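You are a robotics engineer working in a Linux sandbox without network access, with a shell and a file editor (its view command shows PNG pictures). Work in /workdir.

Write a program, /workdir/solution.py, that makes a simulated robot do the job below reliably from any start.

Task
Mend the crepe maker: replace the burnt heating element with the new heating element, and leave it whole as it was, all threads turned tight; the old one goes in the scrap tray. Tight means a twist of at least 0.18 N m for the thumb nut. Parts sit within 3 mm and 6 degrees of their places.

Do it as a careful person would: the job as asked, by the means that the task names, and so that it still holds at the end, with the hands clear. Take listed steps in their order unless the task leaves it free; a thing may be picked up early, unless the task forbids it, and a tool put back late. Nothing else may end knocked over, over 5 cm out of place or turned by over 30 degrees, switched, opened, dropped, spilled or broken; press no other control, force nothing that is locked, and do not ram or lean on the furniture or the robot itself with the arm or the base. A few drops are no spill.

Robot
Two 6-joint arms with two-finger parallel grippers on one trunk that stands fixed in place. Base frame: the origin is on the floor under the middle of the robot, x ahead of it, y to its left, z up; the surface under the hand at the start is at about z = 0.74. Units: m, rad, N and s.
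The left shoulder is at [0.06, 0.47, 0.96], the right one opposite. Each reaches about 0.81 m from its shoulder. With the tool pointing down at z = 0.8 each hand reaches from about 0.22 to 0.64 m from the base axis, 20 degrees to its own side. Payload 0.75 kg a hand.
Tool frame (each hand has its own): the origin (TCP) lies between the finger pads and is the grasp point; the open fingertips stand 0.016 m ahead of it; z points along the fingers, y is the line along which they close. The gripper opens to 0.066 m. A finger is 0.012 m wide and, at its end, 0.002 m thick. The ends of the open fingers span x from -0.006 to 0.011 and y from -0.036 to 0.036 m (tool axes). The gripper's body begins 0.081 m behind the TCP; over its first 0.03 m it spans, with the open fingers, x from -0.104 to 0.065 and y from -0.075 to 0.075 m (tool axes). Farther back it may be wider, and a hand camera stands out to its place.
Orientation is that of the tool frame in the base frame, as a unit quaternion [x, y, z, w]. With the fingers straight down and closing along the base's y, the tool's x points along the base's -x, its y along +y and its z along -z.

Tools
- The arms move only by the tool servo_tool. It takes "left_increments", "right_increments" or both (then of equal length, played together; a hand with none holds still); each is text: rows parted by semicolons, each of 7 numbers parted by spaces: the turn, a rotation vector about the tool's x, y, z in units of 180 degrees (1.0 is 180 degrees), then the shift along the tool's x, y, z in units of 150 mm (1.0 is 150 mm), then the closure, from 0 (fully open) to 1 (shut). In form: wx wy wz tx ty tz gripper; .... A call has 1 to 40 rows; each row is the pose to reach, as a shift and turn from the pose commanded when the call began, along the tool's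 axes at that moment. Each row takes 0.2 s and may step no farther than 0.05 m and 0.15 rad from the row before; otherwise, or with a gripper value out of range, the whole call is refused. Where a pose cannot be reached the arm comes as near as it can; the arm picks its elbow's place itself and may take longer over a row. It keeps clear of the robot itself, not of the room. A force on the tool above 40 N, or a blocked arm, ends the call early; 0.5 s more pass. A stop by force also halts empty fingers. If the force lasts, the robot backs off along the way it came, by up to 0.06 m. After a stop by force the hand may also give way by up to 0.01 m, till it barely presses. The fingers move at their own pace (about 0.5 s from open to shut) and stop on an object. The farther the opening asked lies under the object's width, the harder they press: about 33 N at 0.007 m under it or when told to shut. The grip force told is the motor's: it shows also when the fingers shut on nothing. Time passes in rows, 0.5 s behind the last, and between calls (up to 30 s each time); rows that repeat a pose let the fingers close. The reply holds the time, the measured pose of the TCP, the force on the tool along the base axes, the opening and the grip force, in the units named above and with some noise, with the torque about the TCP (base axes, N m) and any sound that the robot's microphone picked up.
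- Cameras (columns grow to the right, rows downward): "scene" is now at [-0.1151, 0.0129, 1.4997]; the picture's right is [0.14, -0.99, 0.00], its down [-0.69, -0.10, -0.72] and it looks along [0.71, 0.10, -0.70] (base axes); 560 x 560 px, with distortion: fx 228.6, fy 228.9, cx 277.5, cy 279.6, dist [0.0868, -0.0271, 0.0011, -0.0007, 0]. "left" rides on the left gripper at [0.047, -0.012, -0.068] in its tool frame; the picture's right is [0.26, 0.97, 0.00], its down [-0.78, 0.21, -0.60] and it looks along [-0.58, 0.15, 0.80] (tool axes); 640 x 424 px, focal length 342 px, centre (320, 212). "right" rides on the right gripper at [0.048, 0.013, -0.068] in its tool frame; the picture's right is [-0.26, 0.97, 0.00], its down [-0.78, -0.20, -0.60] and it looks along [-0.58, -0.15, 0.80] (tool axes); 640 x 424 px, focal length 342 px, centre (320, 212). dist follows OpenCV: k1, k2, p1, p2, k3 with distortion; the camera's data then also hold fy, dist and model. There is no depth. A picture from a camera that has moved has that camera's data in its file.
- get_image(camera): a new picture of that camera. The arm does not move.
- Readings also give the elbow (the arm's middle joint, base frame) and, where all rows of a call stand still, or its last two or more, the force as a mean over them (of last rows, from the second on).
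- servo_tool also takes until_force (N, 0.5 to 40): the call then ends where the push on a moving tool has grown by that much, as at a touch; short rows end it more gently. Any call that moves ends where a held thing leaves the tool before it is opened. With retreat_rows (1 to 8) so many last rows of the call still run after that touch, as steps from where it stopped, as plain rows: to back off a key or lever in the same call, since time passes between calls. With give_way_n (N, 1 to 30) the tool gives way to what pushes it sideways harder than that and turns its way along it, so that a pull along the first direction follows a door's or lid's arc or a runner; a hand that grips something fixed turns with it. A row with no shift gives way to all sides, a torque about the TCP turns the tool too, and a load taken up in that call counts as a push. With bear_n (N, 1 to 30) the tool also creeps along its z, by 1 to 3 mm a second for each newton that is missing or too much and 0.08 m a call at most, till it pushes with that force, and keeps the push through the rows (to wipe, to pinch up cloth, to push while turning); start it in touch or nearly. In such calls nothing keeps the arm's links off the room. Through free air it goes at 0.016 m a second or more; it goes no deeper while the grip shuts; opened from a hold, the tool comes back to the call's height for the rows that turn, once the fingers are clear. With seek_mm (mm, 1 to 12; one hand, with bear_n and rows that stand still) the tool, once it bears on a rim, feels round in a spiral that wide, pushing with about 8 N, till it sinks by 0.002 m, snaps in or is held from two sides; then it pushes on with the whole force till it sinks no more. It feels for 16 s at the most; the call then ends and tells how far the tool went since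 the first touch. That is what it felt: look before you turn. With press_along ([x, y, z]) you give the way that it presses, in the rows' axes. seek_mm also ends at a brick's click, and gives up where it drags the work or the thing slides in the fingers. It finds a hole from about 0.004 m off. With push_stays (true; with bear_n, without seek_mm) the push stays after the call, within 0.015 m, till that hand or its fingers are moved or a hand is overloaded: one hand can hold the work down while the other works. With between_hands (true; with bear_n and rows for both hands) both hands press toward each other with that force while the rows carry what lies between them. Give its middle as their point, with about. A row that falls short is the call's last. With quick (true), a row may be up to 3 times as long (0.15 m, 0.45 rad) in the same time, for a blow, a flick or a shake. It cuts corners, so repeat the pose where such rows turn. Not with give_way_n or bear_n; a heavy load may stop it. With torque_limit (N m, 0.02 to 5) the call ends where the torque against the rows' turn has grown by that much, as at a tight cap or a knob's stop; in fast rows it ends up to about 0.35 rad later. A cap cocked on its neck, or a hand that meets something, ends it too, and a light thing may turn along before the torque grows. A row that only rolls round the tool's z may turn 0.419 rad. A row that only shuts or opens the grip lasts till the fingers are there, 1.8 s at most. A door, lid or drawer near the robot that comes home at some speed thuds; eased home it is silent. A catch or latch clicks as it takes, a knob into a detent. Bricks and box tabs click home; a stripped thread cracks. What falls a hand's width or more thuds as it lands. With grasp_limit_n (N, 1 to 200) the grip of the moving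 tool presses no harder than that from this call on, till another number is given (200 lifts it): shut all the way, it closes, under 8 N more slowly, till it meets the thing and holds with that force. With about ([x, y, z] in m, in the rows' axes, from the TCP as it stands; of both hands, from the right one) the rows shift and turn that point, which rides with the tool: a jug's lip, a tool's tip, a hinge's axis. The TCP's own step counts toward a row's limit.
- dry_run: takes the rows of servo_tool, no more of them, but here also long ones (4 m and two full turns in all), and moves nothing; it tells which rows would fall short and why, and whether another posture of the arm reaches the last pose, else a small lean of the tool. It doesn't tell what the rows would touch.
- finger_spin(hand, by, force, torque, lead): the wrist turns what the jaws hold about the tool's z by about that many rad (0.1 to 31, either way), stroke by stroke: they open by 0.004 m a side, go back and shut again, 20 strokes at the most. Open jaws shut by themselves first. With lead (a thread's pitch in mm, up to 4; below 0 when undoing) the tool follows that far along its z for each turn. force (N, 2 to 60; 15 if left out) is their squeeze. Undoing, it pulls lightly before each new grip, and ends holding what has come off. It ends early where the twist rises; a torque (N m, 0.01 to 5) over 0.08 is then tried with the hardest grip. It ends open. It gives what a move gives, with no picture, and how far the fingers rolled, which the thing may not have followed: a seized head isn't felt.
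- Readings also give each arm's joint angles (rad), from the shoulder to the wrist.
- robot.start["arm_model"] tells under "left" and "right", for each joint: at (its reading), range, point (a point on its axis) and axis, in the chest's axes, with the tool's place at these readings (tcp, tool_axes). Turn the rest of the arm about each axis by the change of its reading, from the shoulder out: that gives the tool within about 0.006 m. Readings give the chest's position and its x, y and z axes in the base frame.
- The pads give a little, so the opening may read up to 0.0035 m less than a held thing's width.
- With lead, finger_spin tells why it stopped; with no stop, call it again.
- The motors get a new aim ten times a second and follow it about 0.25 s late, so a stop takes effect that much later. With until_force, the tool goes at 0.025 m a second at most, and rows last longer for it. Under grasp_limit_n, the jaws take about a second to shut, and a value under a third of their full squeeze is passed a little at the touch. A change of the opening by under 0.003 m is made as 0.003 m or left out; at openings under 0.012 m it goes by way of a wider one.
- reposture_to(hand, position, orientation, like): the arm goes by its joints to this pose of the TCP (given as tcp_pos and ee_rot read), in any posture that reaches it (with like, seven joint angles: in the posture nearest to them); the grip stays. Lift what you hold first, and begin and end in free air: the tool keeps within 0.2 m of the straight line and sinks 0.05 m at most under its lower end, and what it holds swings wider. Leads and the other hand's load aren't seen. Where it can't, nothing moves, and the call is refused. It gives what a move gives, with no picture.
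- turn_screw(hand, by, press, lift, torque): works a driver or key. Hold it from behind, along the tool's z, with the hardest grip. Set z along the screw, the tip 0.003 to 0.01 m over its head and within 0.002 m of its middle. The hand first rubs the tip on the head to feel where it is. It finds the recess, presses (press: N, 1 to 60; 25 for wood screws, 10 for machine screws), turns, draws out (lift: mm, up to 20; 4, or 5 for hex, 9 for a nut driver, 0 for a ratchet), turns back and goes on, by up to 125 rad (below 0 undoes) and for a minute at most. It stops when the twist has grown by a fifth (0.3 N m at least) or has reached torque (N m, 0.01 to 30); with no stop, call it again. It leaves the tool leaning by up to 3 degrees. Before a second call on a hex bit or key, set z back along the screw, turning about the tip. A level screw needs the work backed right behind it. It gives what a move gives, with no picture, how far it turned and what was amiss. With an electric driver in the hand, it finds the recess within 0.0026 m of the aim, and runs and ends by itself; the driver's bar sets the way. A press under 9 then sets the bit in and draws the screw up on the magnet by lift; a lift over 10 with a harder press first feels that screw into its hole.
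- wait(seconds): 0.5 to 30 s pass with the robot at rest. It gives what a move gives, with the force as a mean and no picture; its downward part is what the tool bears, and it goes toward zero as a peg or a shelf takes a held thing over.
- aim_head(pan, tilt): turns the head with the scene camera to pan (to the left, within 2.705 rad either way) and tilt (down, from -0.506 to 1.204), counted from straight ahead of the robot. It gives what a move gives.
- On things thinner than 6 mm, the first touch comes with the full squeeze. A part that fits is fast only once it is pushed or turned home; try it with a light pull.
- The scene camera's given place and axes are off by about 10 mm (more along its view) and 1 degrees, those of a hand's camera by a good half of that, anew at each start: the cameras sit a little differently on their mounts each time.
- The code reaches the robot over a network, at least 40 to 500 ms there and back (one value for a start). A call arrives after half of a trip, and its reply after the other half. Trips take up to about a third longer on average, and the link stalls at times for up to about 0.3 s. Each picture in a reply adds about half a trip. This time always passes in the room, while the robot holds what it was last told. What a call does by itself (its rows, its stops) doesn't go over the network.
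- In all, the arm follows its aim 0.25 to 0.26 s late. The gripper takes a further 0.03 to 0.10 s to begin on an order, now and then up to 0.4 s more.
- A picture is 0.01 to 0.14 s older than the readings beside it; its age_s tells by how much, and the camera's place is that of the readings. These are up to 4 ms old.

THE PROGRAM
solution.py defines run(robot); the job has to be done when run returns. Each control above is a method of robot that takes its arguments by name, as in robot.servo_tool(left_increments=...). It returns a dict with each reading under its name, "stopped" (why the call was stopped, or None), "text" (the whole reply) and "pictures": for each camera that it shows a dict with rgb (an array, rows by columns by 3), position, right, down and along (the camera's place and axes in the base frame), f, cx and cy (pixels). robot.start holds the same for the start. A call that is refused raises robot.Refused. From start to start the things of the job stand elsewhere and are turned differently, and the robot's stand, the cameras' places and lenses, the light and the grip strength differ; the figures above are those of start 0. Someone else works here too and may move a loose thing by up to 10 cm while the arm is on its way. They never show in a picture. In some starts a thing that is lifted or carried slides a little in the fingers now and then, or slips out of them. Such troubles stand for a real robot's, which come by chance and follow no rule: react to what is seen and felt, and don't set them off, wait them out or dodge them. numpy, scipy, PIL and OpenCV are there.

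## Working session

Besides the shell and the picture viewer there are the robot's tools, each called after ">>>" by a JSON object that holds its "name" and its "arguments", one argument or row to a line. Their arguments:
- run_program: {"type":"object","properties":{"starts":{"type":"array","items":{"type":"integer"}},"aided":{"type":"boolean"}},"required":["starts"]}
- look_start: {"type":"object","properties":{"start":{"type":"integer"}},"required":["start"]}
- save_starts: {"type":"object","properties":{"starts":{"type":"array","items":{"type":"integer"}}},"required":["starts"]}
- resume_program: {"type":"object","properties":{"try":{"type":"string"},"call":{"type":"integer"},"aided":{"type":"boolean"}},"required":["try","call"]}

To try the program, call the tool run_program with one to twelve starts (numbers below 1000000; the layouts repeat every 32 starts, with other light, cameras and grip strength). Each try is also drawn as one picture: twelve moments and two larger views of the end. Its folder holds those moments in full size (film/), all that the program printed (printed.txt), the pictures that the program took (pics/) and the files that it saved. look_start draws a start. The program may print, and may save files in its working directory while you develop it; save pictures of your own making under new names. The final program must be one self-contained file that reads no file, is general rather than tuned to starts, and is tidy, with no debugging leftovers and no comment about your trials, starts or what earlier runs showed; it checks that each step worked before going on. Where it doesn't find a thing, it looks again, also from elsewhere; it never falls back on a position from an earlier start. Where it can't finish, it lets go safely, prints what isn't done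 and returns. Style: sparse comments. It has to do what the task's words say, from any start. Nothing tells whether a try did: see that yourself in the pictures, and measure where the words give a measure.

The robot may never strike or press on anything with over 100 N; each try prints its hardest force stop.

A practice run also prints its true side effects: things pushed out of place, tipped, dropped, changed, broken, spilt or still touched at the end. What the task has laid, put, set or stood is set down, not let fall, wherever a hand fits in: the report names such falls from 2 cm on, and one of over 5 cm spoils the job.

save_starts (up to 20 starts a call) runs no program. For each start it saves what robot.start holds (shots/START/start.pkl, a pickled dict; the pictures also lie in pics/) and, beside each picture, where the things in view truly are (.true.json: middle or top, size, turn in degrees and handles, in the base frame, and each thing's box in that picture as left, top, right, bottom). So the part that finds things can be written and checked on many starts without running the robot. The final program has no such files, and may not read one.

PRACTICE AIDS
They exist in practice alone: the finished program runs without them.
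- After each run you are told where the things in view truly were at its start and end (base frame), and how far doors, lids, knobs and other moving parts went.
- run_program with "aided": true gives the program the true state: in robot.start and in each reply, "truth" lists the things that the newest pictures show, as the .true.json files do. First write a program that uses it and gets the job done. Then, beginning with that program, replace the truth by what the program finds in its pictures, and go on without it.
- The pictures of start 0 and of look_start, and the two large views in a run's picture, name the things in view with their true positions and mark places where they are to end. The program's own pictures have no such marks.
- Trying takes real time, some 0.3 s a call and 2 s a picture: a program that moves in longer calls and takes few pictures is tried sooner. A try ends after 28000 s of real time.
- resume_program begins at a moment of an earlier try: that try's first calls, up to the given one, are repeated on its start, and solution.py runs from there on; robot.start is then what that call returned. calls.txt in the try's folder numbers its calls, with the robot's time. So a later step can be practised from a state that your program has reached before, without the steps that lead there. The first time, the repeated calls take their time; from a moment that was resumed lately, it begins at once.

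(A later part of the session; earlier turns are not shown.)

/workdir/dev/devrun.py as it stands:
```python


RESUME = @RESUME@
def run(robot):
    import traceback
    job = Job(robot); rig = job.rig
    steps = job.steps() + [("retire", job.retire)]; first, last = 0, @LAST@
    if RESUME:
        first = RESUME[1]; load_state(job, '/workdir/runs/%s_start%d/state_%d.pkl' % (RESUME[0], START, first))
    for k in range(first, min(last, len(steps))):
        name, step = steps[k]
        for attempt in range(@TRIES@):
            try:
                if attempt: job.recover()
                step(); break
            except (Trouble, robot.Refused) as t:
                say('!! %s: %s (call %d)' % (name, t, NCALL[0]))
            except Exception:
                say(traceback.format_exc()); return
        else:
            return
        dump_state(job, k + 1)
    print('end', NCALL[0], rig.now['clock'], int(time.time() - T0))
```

```bash
cd /workdir/dev; grep -E "DROP|found|seek" /tmp/sim_start0/log.txt | tail -8; python3 sim.py 0 >/dev/null; awk '/STATE 5/{f=1} f' /tmp/sim_start0/log.txt | cut -c1-170 | head -50 | grep -v maker
```

```text
seek left thumb nut 1.00 200 shown 1.00 gap 0.0 [309. 505. 752.] tilt 0
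seek left thumb nut 1.00 200 shown 1.00 gap -0.0 [309. 505. 752.] tilt 0
found left thumb nut [ 309.2  504.8  740.    -0.    -0.  -105.6]
DROP right thumb nut [-119.   40.   74.] tilt 90
seek right thumb nut 1.00 200 shown 1.00 gap -5.2 [310. 460. 752.] tilt 0
seek right thumb nut 1.00 200 shown 1.00 gap 0.6 [440. 347. 814.] tilt 90
seek right thumb nut 1.00 200 shown 1.00 gap 0.5 [440. 347. 814.] tilt 90
found right thumb nut [443.4 335.1 813.7 -80.7  61.1  80.7]
STATE 5 [116] 247.90000000000015
#117 256.4 servo_ right=39 R[360.9  41.6 922.7] F[0, 0, 0] T[0, 0, np.float64(0.0)] op 66.0/0   rt2
#118 pic 42 right
#119 257.9 servo_ right=4 R[363.   57.3 881.9] F[0, 0, 0] T[0, 0, np.float64(0.0)] op 66.0/0   rt2
#120 pic 43 right
#121 259.2 servo_ right=3 R[365.1  64.7 857.9] F[0, 0, 0] T[0, 0, np.float64(0.0)] op 66.0/0   rt2
#122 266.7 servo_ left=34 L[360.2  41.6 922.9] F[0, 0, 0] T[0, 0, np.float64(0.0)] op 66.0/0   rt2
#123 pic 44 left
#124 268.6 servo_ left=6 L[362.8  57.2 880.5] F[0, 0, 0] T[0, 0, np.float64(0.0)] op 66.0/0   rt2
#125 pic 45 left
#126 270.3 servo_ left=5 L[363.5  65.3 857.6] F[0, 0, 0] T[0, 0, np.float64(0.0)] op 66.0/0   rt2
#127 271.2 servo_ left=1 right=1 L[363.5  65.3 857.6] F[0, 0, 12] T[0, 0, 0.0] op 55.4/0 R[365.1  64.7 857.9] F[0, 0, 12] T[0, 0, 0.0] op 55.4/0   rt2
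#128 272.7 servo_ left=4 right=4 L[362.7  64.6 879.7] F[0, 0, 0] T[0, 0, 0.0] op 55.4/0 R[365.2  64.6 880.8] F[0, 0, 0] T[0, 0, 0.0] op 55.4/0   rt2
#129 274.0 servo_ left=3 right=3 L[363.2  65.6 926.5] F[0, 0, 0] T[0, 0, 0.0] op 55.4/0 R[364.7  65.1 927.7] F[0, 0, 0] T[0, 0, 0.0] op 55.4/0   rt2
#130 pic 46 left
load 1.00 200 18 [-0.  0.  0.  0.  0. -0.] tilt 0.3
#131 pic 47 right
load 1.00 200 18 [ 0.3 -0.3 -1.6 -0.2 -0.3  0.1] tilt 0.3
plate [385.6 234.5 882.    0.2   0.2 -97.4] [[0, 0, 0], [0, 0, 0]]
** !! lift the plate off: a pose is out of reach of the left arm (call 131)
#132 275.1 servo_ left=2 right=2 L[361.8  66.4 918.8] F[0, 0, 0] T[0, 0, 0.0] op 55.4/0 R[363.6  62.3 916.2] F[0, 0, 0] T[0, 0, 0.0] op 55.4/0   rt2
#133 276.0 servo_ left=1 right=1 L[361.8  68.  932.9] F[0, 0, 0] T[0, 0, 0.0] op 55.4/0 R[363.9  63.7 929.8] F[0, 0, 0] T[0, 0, 0.0] op 55.4/0   rt2
#134 pic 48 left
load 1.00 200 18 [ 0.  0.  0. -0. -0. -0.] tilt 1.5
#135 pic 49 right
load 1.00 200 18 [-5.1 -1.3 10.6 -0.4  2.  -0. ] tilt 1.5
plate [383.9 236.  884.6  -0.9  -0.8 -97.5] [[0, 0, 0], [0, 0, 0]]
#136 276.9 servo_ left=1 right=1 L[361.4  67.5 925.8] F[0, 0, 0] T[0, 0, 0.0] op 55.4/0 R[364.   62.7 911.7] F[0, 0, 0] T[0, 0, 0.0] op 55.4/0   rt2
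#137 277.8 servo_ left=1 right=1 L[360.9  67.7 911.8] F[0, 0, 0] T[0, 0, 0.0] op 55.4/0 R[364.   61.4 893.9] F[0, 0, 0] T[0, 0, 0.0] op 55.4/0   rt2
#138 278.7 servo_ left=1 right=1 L[360.8  68.1 898.8] F[0, 0, 0] T[0, 0, 0.0] op 55.4/0 R[363.8  60.1 877.2] F[0, 0, 0] T[0, 0, 0.0] op 55.4/0   rt2
#139 279.6 servo_ left=1 right=1 L[360.7  68.5 886.3] F[0, 0, 0] T[0, 0, 0.0] op 55.4/0 R[363.3  58.9 861.6] F[0, 0, 0] T[0, 0, 0.0] op 55.4/0   rt2
#140 280.5 servo_ left=1 right=1 L[360.5  69.  874.5] F[0, 0, 0] T[0, 0, 0.0] op 55.4/0 R[362.8  57.7 846.9] F[0, 0, 0] T[0, 0, 0.0] op 55.4/0   rt2
#141 281.4 servo_ left=1 right=1 L[360.4  69.4 863.2] F[0, 0, 0] T[0, 0, 0.0] op 55.4/0 R[362.3  56.5 832.9] F[0, 0, 0] T[0, 0, 0.0] op 55.4/0   rt2
#142 282.3 servo_ left=1 right=1 L[360.2  69.8 852.3] F[0, 0, 0] T[0, 0, 0.0] op 55.4/0 R[361.7  55.3 819.6] F[0, 0, 0] T[0, 0, 0.0] op 55.4/0   rt2
#143 283.2 servo_ left=1 right=1 L[360.1  70.1 841.9] F[0, 0, 0] T[0, 0, 0.0] op 55.4/0 R[361.   53.8 806.5] F[0, 0, 0] T[0, 0, 0.0] op 55.4/0   rt2
#144 284.1 servo_ left=1 right=1 L[359.9  70.4 831.9] F[0, 0, 0] T[0, 0, 0.0] op 55.4/0 R[360.   51.9 793.4] F[0, 0, 0] T[0, 0, 0.0] op 55.4/0   rt2
#145 285.0 servo_ left=1 right=1 L[359.7  70.8 822.1] F[0, 0, 0] T[0, 0, 0.0] op 55.4/0 R[358.8  49.7 780.5] F[0, 0, 0] T[0, 0, 0.0] op 55.4/0   rt2
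#146 285.9 servo_ left=1 right=1 L[359.4  71.4 812.3] F[0, 0, 0] T[0, 0, 0.0] op 55.4/0 R[357.7  47.5 768.2] F[0, 0, 0] T[0, 0, 0.0] op 55.4/0   rt2
#147 286.8 servo_ left=1 right=1 L[358.8  72.2 802.7] F[0, 0, 0] T[0, 0, 0.0] op 55.4/0 R[357.5  46.9 758.2] F[0, 0, 0] T[0, 0, 0.0] op 55.4/0   rt2
#148 287.9 servo_ left=2 right=2 L[356.3  74.9 794. ] F[0, 0, 0] T[0, 0, 0.0] op 55.4/0 R[354.5  41.5 745.6] F[0, 0, 0] T[0, 0, 0.0] op 55.4/0   rt2
#149 288.8 servo_ left=1 L[357.1  73.8 796.8] F[0, 0, 0] T[0, 0, np.float64(0.0)] op 66.0/0   rt2
#150 290.3 servo_ left=4 L[357.6  60.  828.6] F[0, 0, 0] T[0, 0, np.float64(0.0)] op 66.0/0   rt2
```

```bash
cd /workdir/dev; ls; wc -l src/*; cat build.sh; cat src/00_head* src/10_kin*
```

```text
ba.py
base0.py
base1.py
build.sh
devhead.py
devrun.py
e.py
ecommon.py
exp.sh
fing.py
fric.py
inner.py
inner2.py
k.py
kerr.py
kerr2.py
kin.py
lay.py
lg.sh
lib.py
mk.pkl
mk.py
mont.py
sim.py
src
src_old
src_v2
src_v3
stiff.py
sub.py
t1.py
t10.py
t11.py
t2.py
t3.py
t4.py
t5.py
t6.py
t7.py
t8.py
t9.py
tab.py
tab2.py
tables.pkl
vm.py
x1.py
z.py
   88 src/00_head.py
   50 src/10_kin.py
  318 src/20_vision.py
  131 src/30_shapes.py
  318 src/40_arm.py
   77 src/45_table.py
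  191 src/50_planner.py
  206 src/55_looking.py
  303 src/60_handling.py
  117 src/65_nuts.py
  344 src/70_job.py
   23 src/90_run.py
 2166 total
#!/bin/bash
# usage: build.sh LAST TRIES [RESUME]   e.g. build.sh 99 3 "('020',5)"
cd /workdir/dev
( cat src/[0-8]*.py devhead.py; sed "s/@LAST@/$1/; s/@TRIES@/$2/; s/@RESUME@/${3:-None}/" devrun.py ) > ../solution.py
python3 -m py_compile ../solution.py
"""Replaces the heating element of a crepe maker with two soft arms, guided by the hand cameras."""
import cv2
import numpy as np
from scipy.optimize import least_squares
from scipy.spatial.transform import Rotation

MM = 1e-3
DEG = np.pi / 180
TABLE = 0.74
SIDE = {'left': 1.0, 'right': -1.0}
X, Y, Z = np.eye(3)


# ---------------------------------------------------------------- poses

def tf(p=(0, 0, 0), w=(0, 0, 0)):
    T = np.eye(4)
    T[:3, :3] = cv2.Rodrigues(np.array(w, float))[0]
    T[:3, 3] = p
    return T


def inv(T):
    out = np.eye(4)
    out[:3, :3] = T[:3, :3].T
    out[:3, 3] = -T[:3, :3].T @ T[:3, 3]
    return out


def rx(a):
    return tf(w=(a, 0, 0))


def ry(a):
    return tf(w=(0, a, 0))


def rz(a):
    return tf(w=(0, 0, a))


def up(z):
    return tf((0, 0, z))


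def rotvec(T):
    return Rotation.from_matrix(T[:3, :3]).as_rotvec()


def twist(T):
    return np.r_[T[:3, 3], rotvec(T)]


def apply(T, P):
    return np.asarray(P, float) @ T[:3, :3].T + T[:3, 3]


def norm(v):
    return np.linalg.norm(v, axis=-1)


def unit(v):
    return v / (norm(v)[..., None] + 1e-12)


def wrap(a):
    return (a + np.pi) % (2 * np.pi) - np.pi


def yaw_of(T):
    return np.arctan2(T[1, 0] - T[0, 1], T[0, 0] + T[1, 1])


def tilt_of(T):
    return np.arccos(np.clip(T[2, 2], -1, 1))


def flat(x, y, z, yaw):
    return tf((x, y, z), (0, 0, yaw))


def levelled(T, point):
    """The level pose that leaves a point of a thing where it is."""
    return flat(*apply(T, point), yaw_of(T)) @ tf(-point)


def blend(A, B, t):
    return tf((B - A)[:3, 3] * t) @ A @ tf(w=rotvec(inv(A) @ B) * t)


# ---------------------------------------------------------------- arm geometry

LOW = np.array([-3.0, -1.75, 0.2, -2.4, 0.2, -3.0])
HIGH = np.array([3.0, 1.2, 3.05, 2.4, 2.17, 3.0])
UPPER, FORE, HAND = np.array([0.05955, 0, 0.3]), 0.3, 0.1998


def shoulder(side):
    return np.array([0.06, 0.47 * side, 0.96])


def links(side, q):
    A = [tf(shoulder(side), (0, 0, -side * q[0]))]
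    A.append(A[-1] @ ry(q[1]))
    A.append(A[-1] @ tf(UPPER, (0, q[2], 0)))
    A.append(A[-1] @ tf((0, 0, FORE), (0, 0, -side * q[3])))
    A.append(A[-1] @ ry(q[4]))
    A.append(A[-1] @ tf((0, 0, HAND), (0, 0, -side * q[5])))
    return A


def forward(side, q):
    return links(side, q)[-1]


def jacobian(side, q):
    A = links(side, q)
    axes = np.array([T[:3, 1] if i in (1, 2, 4) else -side * T[:3, 2] for i, T in enumerate(A)])
    return np.c_[np.cross(axes, [(A[-1] - T)[:3, 3] for T in A]), axes].T


def inverse(side, T):
    """Joints for a tool pose, elbow up; NaN where the wrist is out of reach."""
    w = T[:3, 3] - HAND * T[:3, 2] - shoulder(side)
    upper, crook = norm(UPPER), np.arctan2(UPPER[0], UPPER[2])
    cosine = (w @ w - upper ** 2 - FORE ** 2) / (2 * upper * FORE)
    if abs(cosine) > 1:
        return np.full(6, np.nan)
    bend, waist = np.arccos(cosine), np.arctan2(w[1], w[0])
    lift = np.arctan2(norm(w[:2]), w[2]) - np.arctan2(FORE * np.sin(bend), upper + FORE * cosine) - crook
    R = inv(rz(waist) @ ry(lift + bend + crook)) @ T
    return np.array([-side * waist, lift, bend + crook, -side * np.arctan2(R[1, 2], R[0, 2]),
                     np.arccos(np.clip(R[2, 2], -1, 1)), -side * np.arctan2(R[2, 1], -R[2, 0])])


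def down(p, yaw=0.0, pitch=0.0):
    """Fingers down. At yaw 0 they close along y and the camera looks along +x; pitch tips them that way."""
    return tf(p) @ rz(yaw) @ ry(np.pi - pitch)
```

```bash
cd /workdir/dev; cat src/20_vision* src/30_shapes*
```

```text
# ---------------------------------------------------------------- fitting outlines to pictures

# Doubts of a pose, along and about its axes.
TRACKED = np.array([4 * MM] * 3 + [1 * DEG] * 3)
ROUGH = np.array([15 * MM] * 3 + [4 * DEG] * 3)
FAR = np.array([20 * MM, 20 * MM, 8 * MM, 1 * DEG, 1 * DEG, 5 * DEG])
LYING = np.array([8 * MM, 8 * MM, 3 * MM, 0.7 * DEG, 0.7 * DEG, 5 * DEG])
HELD = np.array([3 * MM] * 3 + [4 * DEG] * 3)
LOOSE = np.array([10 * MM] * 3 + [12 * DEG] * 3)


class Shape:
    """Outline samples and hiding solids of a rigid thing. Built in mm, kept in m."""

    def __init__(self, step=1.5):
        self.step, self.data, self.solids = step, np.zeros((0, 17)), []
        self.weight = 1.0

    def curve(self, P, T, length, r=0.0, side=0, faces=None, own=-1):
        row = np.zeros((len(P), 17))
        row[:, :3], row[:, 3:6] = P * MM, T
        row[:, 6:11] = r * MM, side, own, length / len(P) * MM, self.weight
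        if faces is not None:
            row[:, 11:] = np.ravel(faces)
        self.data = np.vstack([self.data, row])

    def join(self, other, shift=np.zeros(3)):
        data = other.data.copy()
        data[:, :3] += shift
        data[data[:, 8] >= 0, 8] += len(self.solids)
        self.data = np.vstack([self.data, data])
        self.solids += [(kind, a + shift, b + shift * (1 if kind == 'box' else Z)) for kind, a, b in other.solids]
        return self

    def line(self, a, b, **kw):
        a, b = np.array(a, float), np.array(b, float)
        n = max(2, int(norm(b - a) / self.step + 0.37))
        self.curve(a + np.outer((np.arange(n) + 0.5) / n, b - a), unit(b - a), norm(b - a), **kw)

    def circle(self, x, y, z, radius, span=(0, 2 * np.pi), **kw):
        length = radius * (span[1] - span[0])
        n = max(10, int(length / self.step + 0.37))
        a = span[0] + (np.arange(n) + 0.5) / n * (span[1] - span[0])
        c, s = np.cos(a), np.sin(a)
        self.curve(np.c_[x + radius * c, y + radius * s, z + 0 * a], np.c_[-s, c, 0 * a], length, **kw)

    def box(self, lo, hi, r=0.0, foot=True):
        lo, hi = np.minimum(lo, hi).astype(float), np.maximum(lo, hi).astype(float)
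        self.solids.append(('box', (lo + 0.3 + 0.3 * r) * MM, (hi - 0.3 - 0.3 * r) * MM))
        for k, i, j in ((0, 1, 2), (1, 2, 0), (2, 0, 1)):
            for si, sj in ((-1, -1), (-1, 1), (1, -1), (1, 1)):
                if not foot and ((i == 2 and si < 0) or (j == 2 and sj < 0)):
                    continue
                a = lo + r
                a[i], a[j] = (hi[i] - r if si > 0 else a[i]), (hi[j] - r if sj > 0 else a[j])
                b = a.copy()
                b[k] = hi[k] - r
                if r == 0:
                    self.line(a, b)
                    continue
                for side in (-1, 1):
                    self.line(a, b, r=r, side=side, faces=(si * np.eye(3)[i], sj * np.eye(3)[j]),
                              own=len(self.solids) - 1)

    def drum(self, x, y, r, z0, z1, foot=True, top=True):
        self.solids.append(('drum', np.array([x, y, z0 + 0.2]) * MM, np.array([r - 0.3, 0, z1 - 0.2]) * MM))
        for z in [z0] * foot + [z1] * top:
            self.circle(x, y, z, r)
        for side in (-1, 1):
            self.line((x, y, z0), (x, y, z1), r=r, side=side, own=len(self.solids) - 1)

    def hides(self, P, eye, own=-1):
        hidden = np.zeros(len(P), bool)
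        D = eye - P
        D[np.abs(D) < 1e-9] = 1e-9
        for k, (kind, a, b) in enumerate(self.solids):
            t0, t1 = (a - P) / D, (b - P) / D
            near, far = np.minimum(t0, t1), np.maximum(t0, t1)
            if kind == 'box':
                near, far = near.max(1), far.min(1)
            else:
                o, d = P[:, :2] - a[:2], D[:, :2]
                dd = (d * d).sum(1)
                mid = -(o * d).sum(1) / dd
                half2 = mid ** 2 - ((o * o).sum(1) - b[0] ** 2) / dd
                half = np.where(half2 > 0, np.sqrt(np.abs(half2)), -1.0)
                near, far = np.maximum(near[:, 2], mid - half), np.minimum(far[:, 2], mid + half)
            hidden |= (far > np.maximum(near, 0)) & (near < 1) & (own != k)
        return hidden

    def distance(self, P):
        """How far points lie outside the solids."""
        return np.min([np.maximum(a - P, P - b).max(1) if kind == 'box' else
                       np.max([norm(P[:, :2] - a[:2]) - b[0], a[2] - P[:, 2], P[:, 2] - b[2]], 0)
                       for kind, a, b in self.solids], 0)

    def cloud(self, T=np.eye(4)):
        return apply(T, self.data[::3, :3])

    def points(self, eye):
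        d = self.data
        P, T, r = d[:, :3], d[:, 3:6], d[:, 6]
        across = eye - P
        across -= T * (across * T).sum(1)[:, None]
        sine = np.clip(r / (norm(across) + 1e-9), 0, 1)[:, None]
        across = unit(across)
        n = d[:, 7:8] * np.cross(T, across) * np.sqrt(1 - sine ** 2) + across * sine
        facing = ((n * d[:, 11:14]).sum(1) >= 0) & ((n * d[:, 14:17]).sum(1) >= 0)
        return P + r[:, None] * n, facing


class Picture:
    """A camera picture with its lens, edge maps and a mask of the pixels that may be used."""

    def __init__(self, raw):
        self.rgb = np.ascontiguousarray(raw['rgb'])
        self.K = np.array([[raw['f'], 0, raw['cx']], [0, raw.get('fy', raw['f']), raw['cy']], [0, 0, 1.0]])
        if 'dist' in raw:
            self.rgb = cv2.undistort(self.rgb, self.K, np.array(raw['dist'], float))
        self.h, self.w = self.rgb.shape[:2]
        self.pose = tf(raw['position'], Rotation.from_matrix(np.c_[raw['right'], raw['down'], raw['along']]).as_rotvec())
        level = np.percentile(self.rgb[..., 1], 80) + 10.0
        self.soft = cv2.GaussianBlur(np.sqrt((self.rgb.astype(np.float32) + 4) / level), (0, 0), 0.8)
        self.free = np.ones((self.h, self.w), np.uint8)
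        self.maps = {}

    def project(self, P):
        return P[..., :2] / np.maximum(P[..., 2:], 1e-3) * self.K.diagonal()[:2] + self.K[:2, 2] - 0.5

    def ray(self, uv):
        uv = np.asarray(uv, float)
        return np.concatenate([(uv + 0.5 - self.K[:2, 2]) / self.K.diagonal()[:2], np.ones_like(uv[..., :1])], -1)

    def on_level(self, uv, z):
        d = self.ray(uv) @ self.pose[:3, :3].T
        return self.pose[:3, 3] + d * ((z - self.pose[2, 3]) / np.minimum(d[..., 2:], -1e-3))

    def pixel(self, P):
        return self.project(apply(inv(self.pose), P))

    def usable(self, uv, margin=3):
        u, v = np.round(uv[..., 0]).astype(int), np.round(uv[..., 1]).astype(int)
        inside = (u >= margin) & (u < self.w - margin) & (v >= margin) & (v < self.h - margin)
        return inside & (self.free[np.clip(v, 0, self.h - 1), np.clip(u, 0, self.w - 1)] > 0)

    def blank(self, shape, T):
        """Leaves out the edges of a thing that is known to be at the pose T."""
        for u, v in outline(self, shape, inv(self.pose) @ T, spacing=2.0)[2]:
            cv2.circle(self.free, (round(u), round(v)), 2, 0, -1)
        self.maps = {}

    def sample(self, uv, image=None):
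        uv = uv.astype(np.float32)
        return cv2.remap(self.soft if image is None else image, uv[..., 0], uv[..., 1], cv2.INTER_LINEAR,
                         borderMode=cv2.BORDER_REPLICATE)

    def edge_maps(self, blur):
        """Nearness to an edge, for each of twelve directions."""
        if blur not in self.maps:
            soft = cv2.GaussianBlur(self.soft, (0, 0), 0.6)
            gx, gy = cv2.Sobel(soft, -1, 1, 0, scale=0.125), cv2.Sobel(soft, -1, 0, 1, scale=0.125)
            xx, yy, xy = (cv2.GaussianBlur(g.sum(2), (0, 0), 1) for g in (gx * gx, gy * gy, gx * gy))
            angle = 0.5 * np.arctan2(2 * xy, xx - yy)
            size = np.sqrt(np.hypot(xx - yy, 2 * xy))
            size = size ** 2 / (size ** 2 + 0.035 ** 2) * self.free
            grow = cv2.getStructuringElement(cv2.MORPH_ELLIPSE, (blur | 1, blur | 1))
            maps = []
            for k in range(12):
                m = (size * np.cos(angle - k * np.pi / 12) ** 24).astype(np.float32)
                m = cv2.GaussianBlur(cv2.dilate(m, grow), (0, 0), max(0.5, blur / 2.5))
                maps.append(np.pad((m - 0.6 * cv2.blur(m, (41, 41))) * self.free, 1))
            self.maps[blur] = np.array(maps)
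        return self.maps[blur]

    def support(self, uv, normal, blur):
        k = np.round(np.arctan2(normal[..., 1], normal[..., 0]) * 12 / np.pi).astype(int) % 12
        u = np.clip(uv[..., 0] + 1.5, 0, self.w + 1).astype(int)
        v = np.clip(uv[..., 1] + 1.5, 0, self.h + 1).astype(int)
        return self.edge_maps(blur)[k, v, u]

    def edges_near(self, uv, normal, reach):
        """Offsets along the normals, and strengths, of the edges that cross them."""
        pitch = 0.5 if reach < 5 else 1.0
        s = np.arange(-reach - 1.5, reach + 1.6, pitch)
        line = uv[:, None] + s[None, :, None] * normal[:, None]
        along = normal[:, None, ::-1] * (1, -1)
        profile = sum(self.sample(line + t * along) for t in (-1.5, 0, 1.5)) / 3
        g = norm(profile[:, 2:] - profile[:, :-2]) / (2 * pitch)
        a, b, c = g[:, :-2], g[:, 1:-1], g[:, 2:]
        peak = (b > a) & (b >= c) & (b > 0.012) & self.usable(line[:, 2:-2], 1)
        offset = s[2:-2] + pitch * np.clip(0.5 * (a - c) / np.minimum(a - 2 * b + c, -1e-9), -0.5, 0.5)
        return offset, np.where(peak, b ** 2 / (b ** 2 + 0.03 ** 2) * np.sqrt(b / (g.max(1)[:, None] + 1e-9)), 0)


def outline(pic, shape, T, others=(), spacing=3.0, margin=None):
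    """The visible samples of a shape at pose T in the camera: rows, points, pixels, normals, weights."""
    eye = inv(T)[:3, 3]
    P, ok = shape.points(eye)
    C = apply(T, P)
    uv = pic.project(C)
    run = pic.project(C + shape.data[:, 9:10] * (shape.data[:, 3:6] @ T[:3, :3].T)) - uv
    length = np.minimum(norm(run), spacing)
    ok &= (C[:, 2] > 0.02) & (np.diff(np.floor(np.cumsum(length) / spacing + 1e-6), prepend=0) > 0)
    ok &= pic.usable(uv) if margin is None else (np.abs(uv - pic.K[:2, 2]) < pic.K[:2, 2] + margin).all(1)
    rows = np.flatnonzero(ok)
    rows = rows[~shape.hides(P[rows], eye, shape.data[rows, 8])]
    for other, place in others:
        back = inv(place)
        rows = rows[~other.hides(apply(back, C[rows]), back[:3, 3])]
    return rows, P[rows], uv[rows], unit(run[rows])[:, ::-1] * (1, -1), shape.data[rows, 10]


class Fit:
    """A pose in a camera, how sure it is, and how much of the outline the picture bears out."""

    def __init__(self, T, info, share=0.0, count=0.0):
        self.T, self.info, self.share, self.count = T, info, share, count
        self.merit = count * (2 - 1 / max(share, 0.01))


def refine(pic, shape, T, spread, others=(), reaches=(12, 8, 5, 3, 2), prior=None):
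    """Pulls the outline onto the picture's edges. spread: doubt of the prior along and about the shape's axes."""
    prior = T if prior is None else prior
    stiff = np.diag(1 / np.square(spread)) if np.ndim(spread) == 1 else spread
    fit = Fit(T, np.zeros((6, 6)))
    for reach in reaches:
        rows, P, uv, normal, weight = outline(pic, shape, T, others)
        if len(rows) < 6:
            return Fit(T, np.zeros((6, 6)))
        offset, strength = pic.edges_near(uv, normal, reach)
        for scale in (reach / 1.5, reach / 2.2, reach / 3, reach / 3):
            C = apply(T, P)
            miss = offset - ((pic.project(C) - uv) * normal).sum(1)[:, None]
            vote = strength / (1 + (miss / scale) ** 2) ** 2
            best = vote.argmax(1)[:, None]
            miss, vote = np.take_along_axis(miss, best, 1)[:, 0], np.take_along_axis(vote, best, 1)[:, 0]
            slope = np.c_[normal, -(normal * C[:, :2]).sum(1) / C[:, 2]] * (pic.K[0, 0] / C[:, 2:]) @ T[:3, :3]
            J = np.c_[slope, np.cross(P, slope)]
            w = vote * weight / (1.0 + scale ** 2)
            info = J.T @ (J * w[:, None])
            step = np.linalg.solve(info + stiff, J.T @ (w * miss) - stiff @ twist(inv(prior) @ T))
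            T = T @ tf(step[:3], step[3:])
        good = ((strength > 0.2) & (np.abs(miss[:, None] + offset - np.take_along_axis(offset, best, 1)) < 1.3)).any(1)
        fit = Fit(T, info, float(good @ weight / weight.sum()), float(good @ weight))
    return fit


def swing(pic, shape, T, others=(), reach=48, rolls=(0,), zooms=(1,), keep=3):
    """Poses that fit best when the camera is swung by up to reach pixels."""
    blur = 5 if reach > 20 else 3
    steps = np.arange(-reach, reach + 1, blur - 1.0)
    shifts = np.stack(np.meshgrid(steps, steps), -1).reshape(-1, 2)
    rows, P, uv, normal, weight = outline(pic, shape, T, others, spacing=6.0, margin=60)
    if len(rows) < 6:
        return [T]
    C = apply(T, P)
    middle = unit(unit(C).mean(0))
    turns = Rotation.from_rotvec(np.c_[-shifts[:, 1], shifts[:, 0], 0 * shifts[:, 0]] / pic.K[0, 0]).as_matrix()
    found = []
    for roll in rolls:
        for zoom in zooms:
            move = tf(middle * (zoom - 1) * norm(C).mean(), middle * roll)
            score = pic.support(pic.project(apply(move, C) @ turns.transpose(0, 2, 1)), normal, blur) @ weight
            grid = score.reshape(len(steps), -1).astype(np.float32)
            for k in np.flatnonzero(grid == cv2.dilate(grid, np.ones((3, 3)))):
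                found.append((score[k], k, move))
    found.sort(key=lambda f: -f[0])
    return [tf(w=Rotation.from_matrix(turns[k]).as_rotvec()) @ move @ T for _, k, move in found[:keep]]


def find(pic, shape, T, spread, others=(), reach=18):
    """Fits a shape that is expected near the pose T, given in the base frame like those of the things that hide it."""
    back = inv(pic.pose)
    T, others = back @ T, [(other, back @ P) for other, P in others]
    steps = np.arange(-(reach // 40), reach // 40 + 1)
    starts = [T] + swing(pic, shape, T, others, reach, 0.06 * steps, 1 + 0.045 * steps, keep=len(steps) + 1)
    return max((refine(pic, shape, S, spread, others, prior=T) for S in starts), key=lambda f: f.count)


def scan(pic, shape, poses, size, blur, keep=6):
    """Those of the poses, each shifted level by up to size, that fit the picture best; four to a place at most."""
    back = inv(pic.pose)
    pitch = (blur - 1) * max((back @ poses[0])[2, 3], 0.1) / pic.K[0, 0]
    axes = [np.arange(-half, half + pitch, pitch) for half in np.broadcast_to(size, 2)]
    grid = np.stack(np.meshgrid(*axes, [0.0], indexing='ij'), -1).reshape(-1, 3)
    found, best = [], []
    for pose in poses:
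        rows, P, uv, normal, weight = outline(pic, shape, back @ pose, spacing=4.0, margin=np.inf)
        if len(rows) < 6:
            continue
        few = slice(None, None, len(rows) // 90 + 1)
        C = (apply(back @ pose, P[few])[None] + (grid @ back[:3, :3].T)[:, None]).astype(np.float32)
        score = pic.support(pic.project(C), normal[few], blur) @ weight[few] / weight[few].sum()
        field = score.reshape(len(axes[0]), -1).astype(np.float32)
        peaks = np.flatnonzero(field == cv2.dilate(field, np.ones((5, 5))))
        found += [(score[k], tf(grid[k]) @ pose) for k in peaks[np.argsort(-score[peaks])[:4]]]
    for _, T in sorted(found, key=lambda f: -f[0]):
        if len(best) < keep and sum(norm(pic.pixel(T[:3, 3]) - pic.pixel(B[:3, 3])) < 4 * blur for B in best) < 4:
            best.append(T)
    return best


def spin(pic, shape, core, T):
    """Fits the round core of a shape near T, and turns the shape about it to where it fits best."""
    T = find(pic, core, T, LOOSE).T

    def score(turned):
        rows, P, uv, normal, weight = outline(pic, shape, turned, margin=np.inf)
        return pic.support(uv, normal, 7) @ weight / (weight.sum() + 1e-9)

    return pic.pose @ max((T @ rz(a) for a in np.arange(0, 360, 4) * DEG), key=score)


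def in_view(pic, shape, T):
    """The share of a shape's outline, at the pose T in the camera, that lies in the usable part of the picture."""
    return outline(pic, shape, T)[4].sum() / (outline(pic, shape, T, margin=np.inf)[4].sum() + 1e-9)


# ---------------------------------------------------------------- the things, in mm

MOUNT = {'left': tf((0.0476, -0.0126, -0.068), (-0.5435, -0.4183, 1.2643)),
         'right': tf((0.0476, 0.0126, -0.068), (-0.4479, -0.5818, 1.759))}


def finger_corners(opening, back):
    """The four corners of a finger's cross-section, back mm behind its tip."""
    y, z = opening / 2 / MM, 16 - back
    return np.array([(x, y + thick, z) for thick in (0.099 * back, 2.08 + 0.432 * back)
                     for x in (7.73 + 0.203 * back, -2.06 - 0.359 * back)])


def fingers_shape(opening):
    s = Shape(1.0)
    for mirror in ((1, 1, 1), (1, -1, 1)):
        tip, near, mid, far = (finger_corners(opening, back) * mirror for back in (0, 1, 26, 40))
        s.line(tip[0], tip[1])
        s.line(near[1], far[1])
        s.line(near[2], mid[2])
    return s


def mask_fingers(pic, mount, opening):
    for mirror in ((1, 1, 1), (1, -1, 1)):
        base = np.array([(x, opening / 2 / MM + y, z) for x in (-25, 30) for y in (4, 32) for z in (-22, -55)])
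        for P in (np.vstack([finger_corners(opening, back) for back in (0, 62)]), base):
            uv = pic.project(apply(inv(mount), P * mirror * MM))
            hull = cv2.convexHull(np.clip(uv, -5000, 5000).astype(np.int32))
            cv2.fillConvexPoly(pic.free, hull, 0)
            cv2.polylines(pic.free, [hull], True, 0, 7)


def housing_shape():
    s = Shape()
    s.box((-148, -117.9, 4.2), (148, 117.9, 60.8), r=3.5)
    for g in (-1, 1):
        s.line((147.7 * g, -114, 58.8), (147.7 * g, 114, 58.8))
        s.line((-144, 117.6 * g, 58.8), (144, 117.6 * g, 58.8))
    s.circle(0, 0, 60.5, 99.8)
    for x in (-130, 130):
        s.drum(x, 0, 11.9, 60.5, 103.4)
        s.drum(x, 0, 2.85, 103.4, 122, foot=False, top=False)
    s.drum(0, 0, 9, 61.5, 74.6, top=False)
    s.drum(0, 0, 2.85, 74.6, 97.5, foot=False, top=False)
    s.box((-21.8, -89.8, 60.5), (21.8, -60.2, 65.8), foot=False)
    return s


def disc_shape():
    s = Shape()
    s.drum(0, 0, 109.4, 33.2, 42.3)
    s.drum(0, 0, 107.7, 0, 33.2, top=False)
    return s


def plate_shape():
    s = disc_shape()
    for g in (-1, 1):
        s.box((100 * g, -17.9, 31), (165 * g, 17.9, 36.5))
        s.box((157.3 * g, -27.7, 21.2), (176.8 * g, 27.7, 41.6), r=3.7)
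        s.circle(130 * g, 0, 36.6, 3.9)
    return s


def nut_shape():
    s = Shape(1.0)
    s.drum(0, 0, 13.75, 6.3, 18.1)
    s.drum(0, 0, 7.6, 0, 6.3, top=False)
    for z in (0, 18.1):
        s.circle(0, 0, z, 3.05)
    return s


def bar_shape():
    s = Shape()
    s.box((-79.7, -10, 0), (79.7, 10, 10))
    for x in (-50, 0, 50):
        for z in (0, 10):
            s.circle(x, 0, z, 3.63)
    return s


def ring_shape():
    s = Shape()
    for side in (-1, 1):
        s.circle(0, 0, 4.2, 71.9, r=3.9, side=side)
    return s


def element_shape():
    s = ring_shape()
    s.weight = 2.5
    s.box((-19.9, -87.8, 0.5), (19.9, -62.1, 24.6))
    return s


def tray_shape():
    s = Shape(3.0)
    s.box((-110, -107.5, 0), (110, 107.5, 22))
    return s


def patch(x, y0, y1):
    """Points that cover a rectangle on the table."""
    axes = [np.linspace(a, b, int((b - a) / 18) + 2) for a, b in ((-x, x), (y0, y1))]
    return np.stack(np.meshgrid(*axes, [0.0]), -1).reshape(-1, 3) * MM


def hoops(*radii):
    angles = [np.linspace(0, 2 * np.pi, int(r / 2.5) + 2)[1:] for r in radii]
    return np.vstack([r * MM * np.c_[np.cos(a), np.sin(a), 0 * a] for r, a in zip(radii, angles)])


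def attitudes(yaws, pitches, rolls=(0,)):
    return [rz(yaw * DEG) @ ry(pitch * DEG) @ rx(roll * DEG) for roll in rolls for pitch in pitches for yaw in yaws]


HOUSING, PLATE, NUT, BAR = housing_shape(), plate_shape(), nut_shape(), bar_shape()
ELEMENT, TRAY = element_shape(), tray_shape()

# For finding a thing anew: its round core, its middle, and the ways in which it may have come to lie.
CORES = {ELEMENT: ring_shape(), PLATE: disc_shape()}
MIDDLES = {NUT: 12.2 * MM * Z, BAR: 5 * MM * Z, ELEMENT: 4.2 * MM * Z, PLATE: 33 * MM * Z, TRAY: 11 * MM * Z}
ATTITUDES = {NUT: attitudes([0], (0, 180)) + attitudes(range(0, 360, 30), (46, 90)),
             BAR: attitudes(range(0, 180, 8), (0, -22, 22, -45, 45), (0, 90)),
             ELEMENT: attitudes([0], [0]) + attitudes(range(0, 360, 45), (14, 28, 44)),
             PLATE: attitudes([0], [0]) + attitudes(range(0, 360, 45), (12, 24)),
             TRAY: attitudes(range(0, 90, 8), [0])}
```

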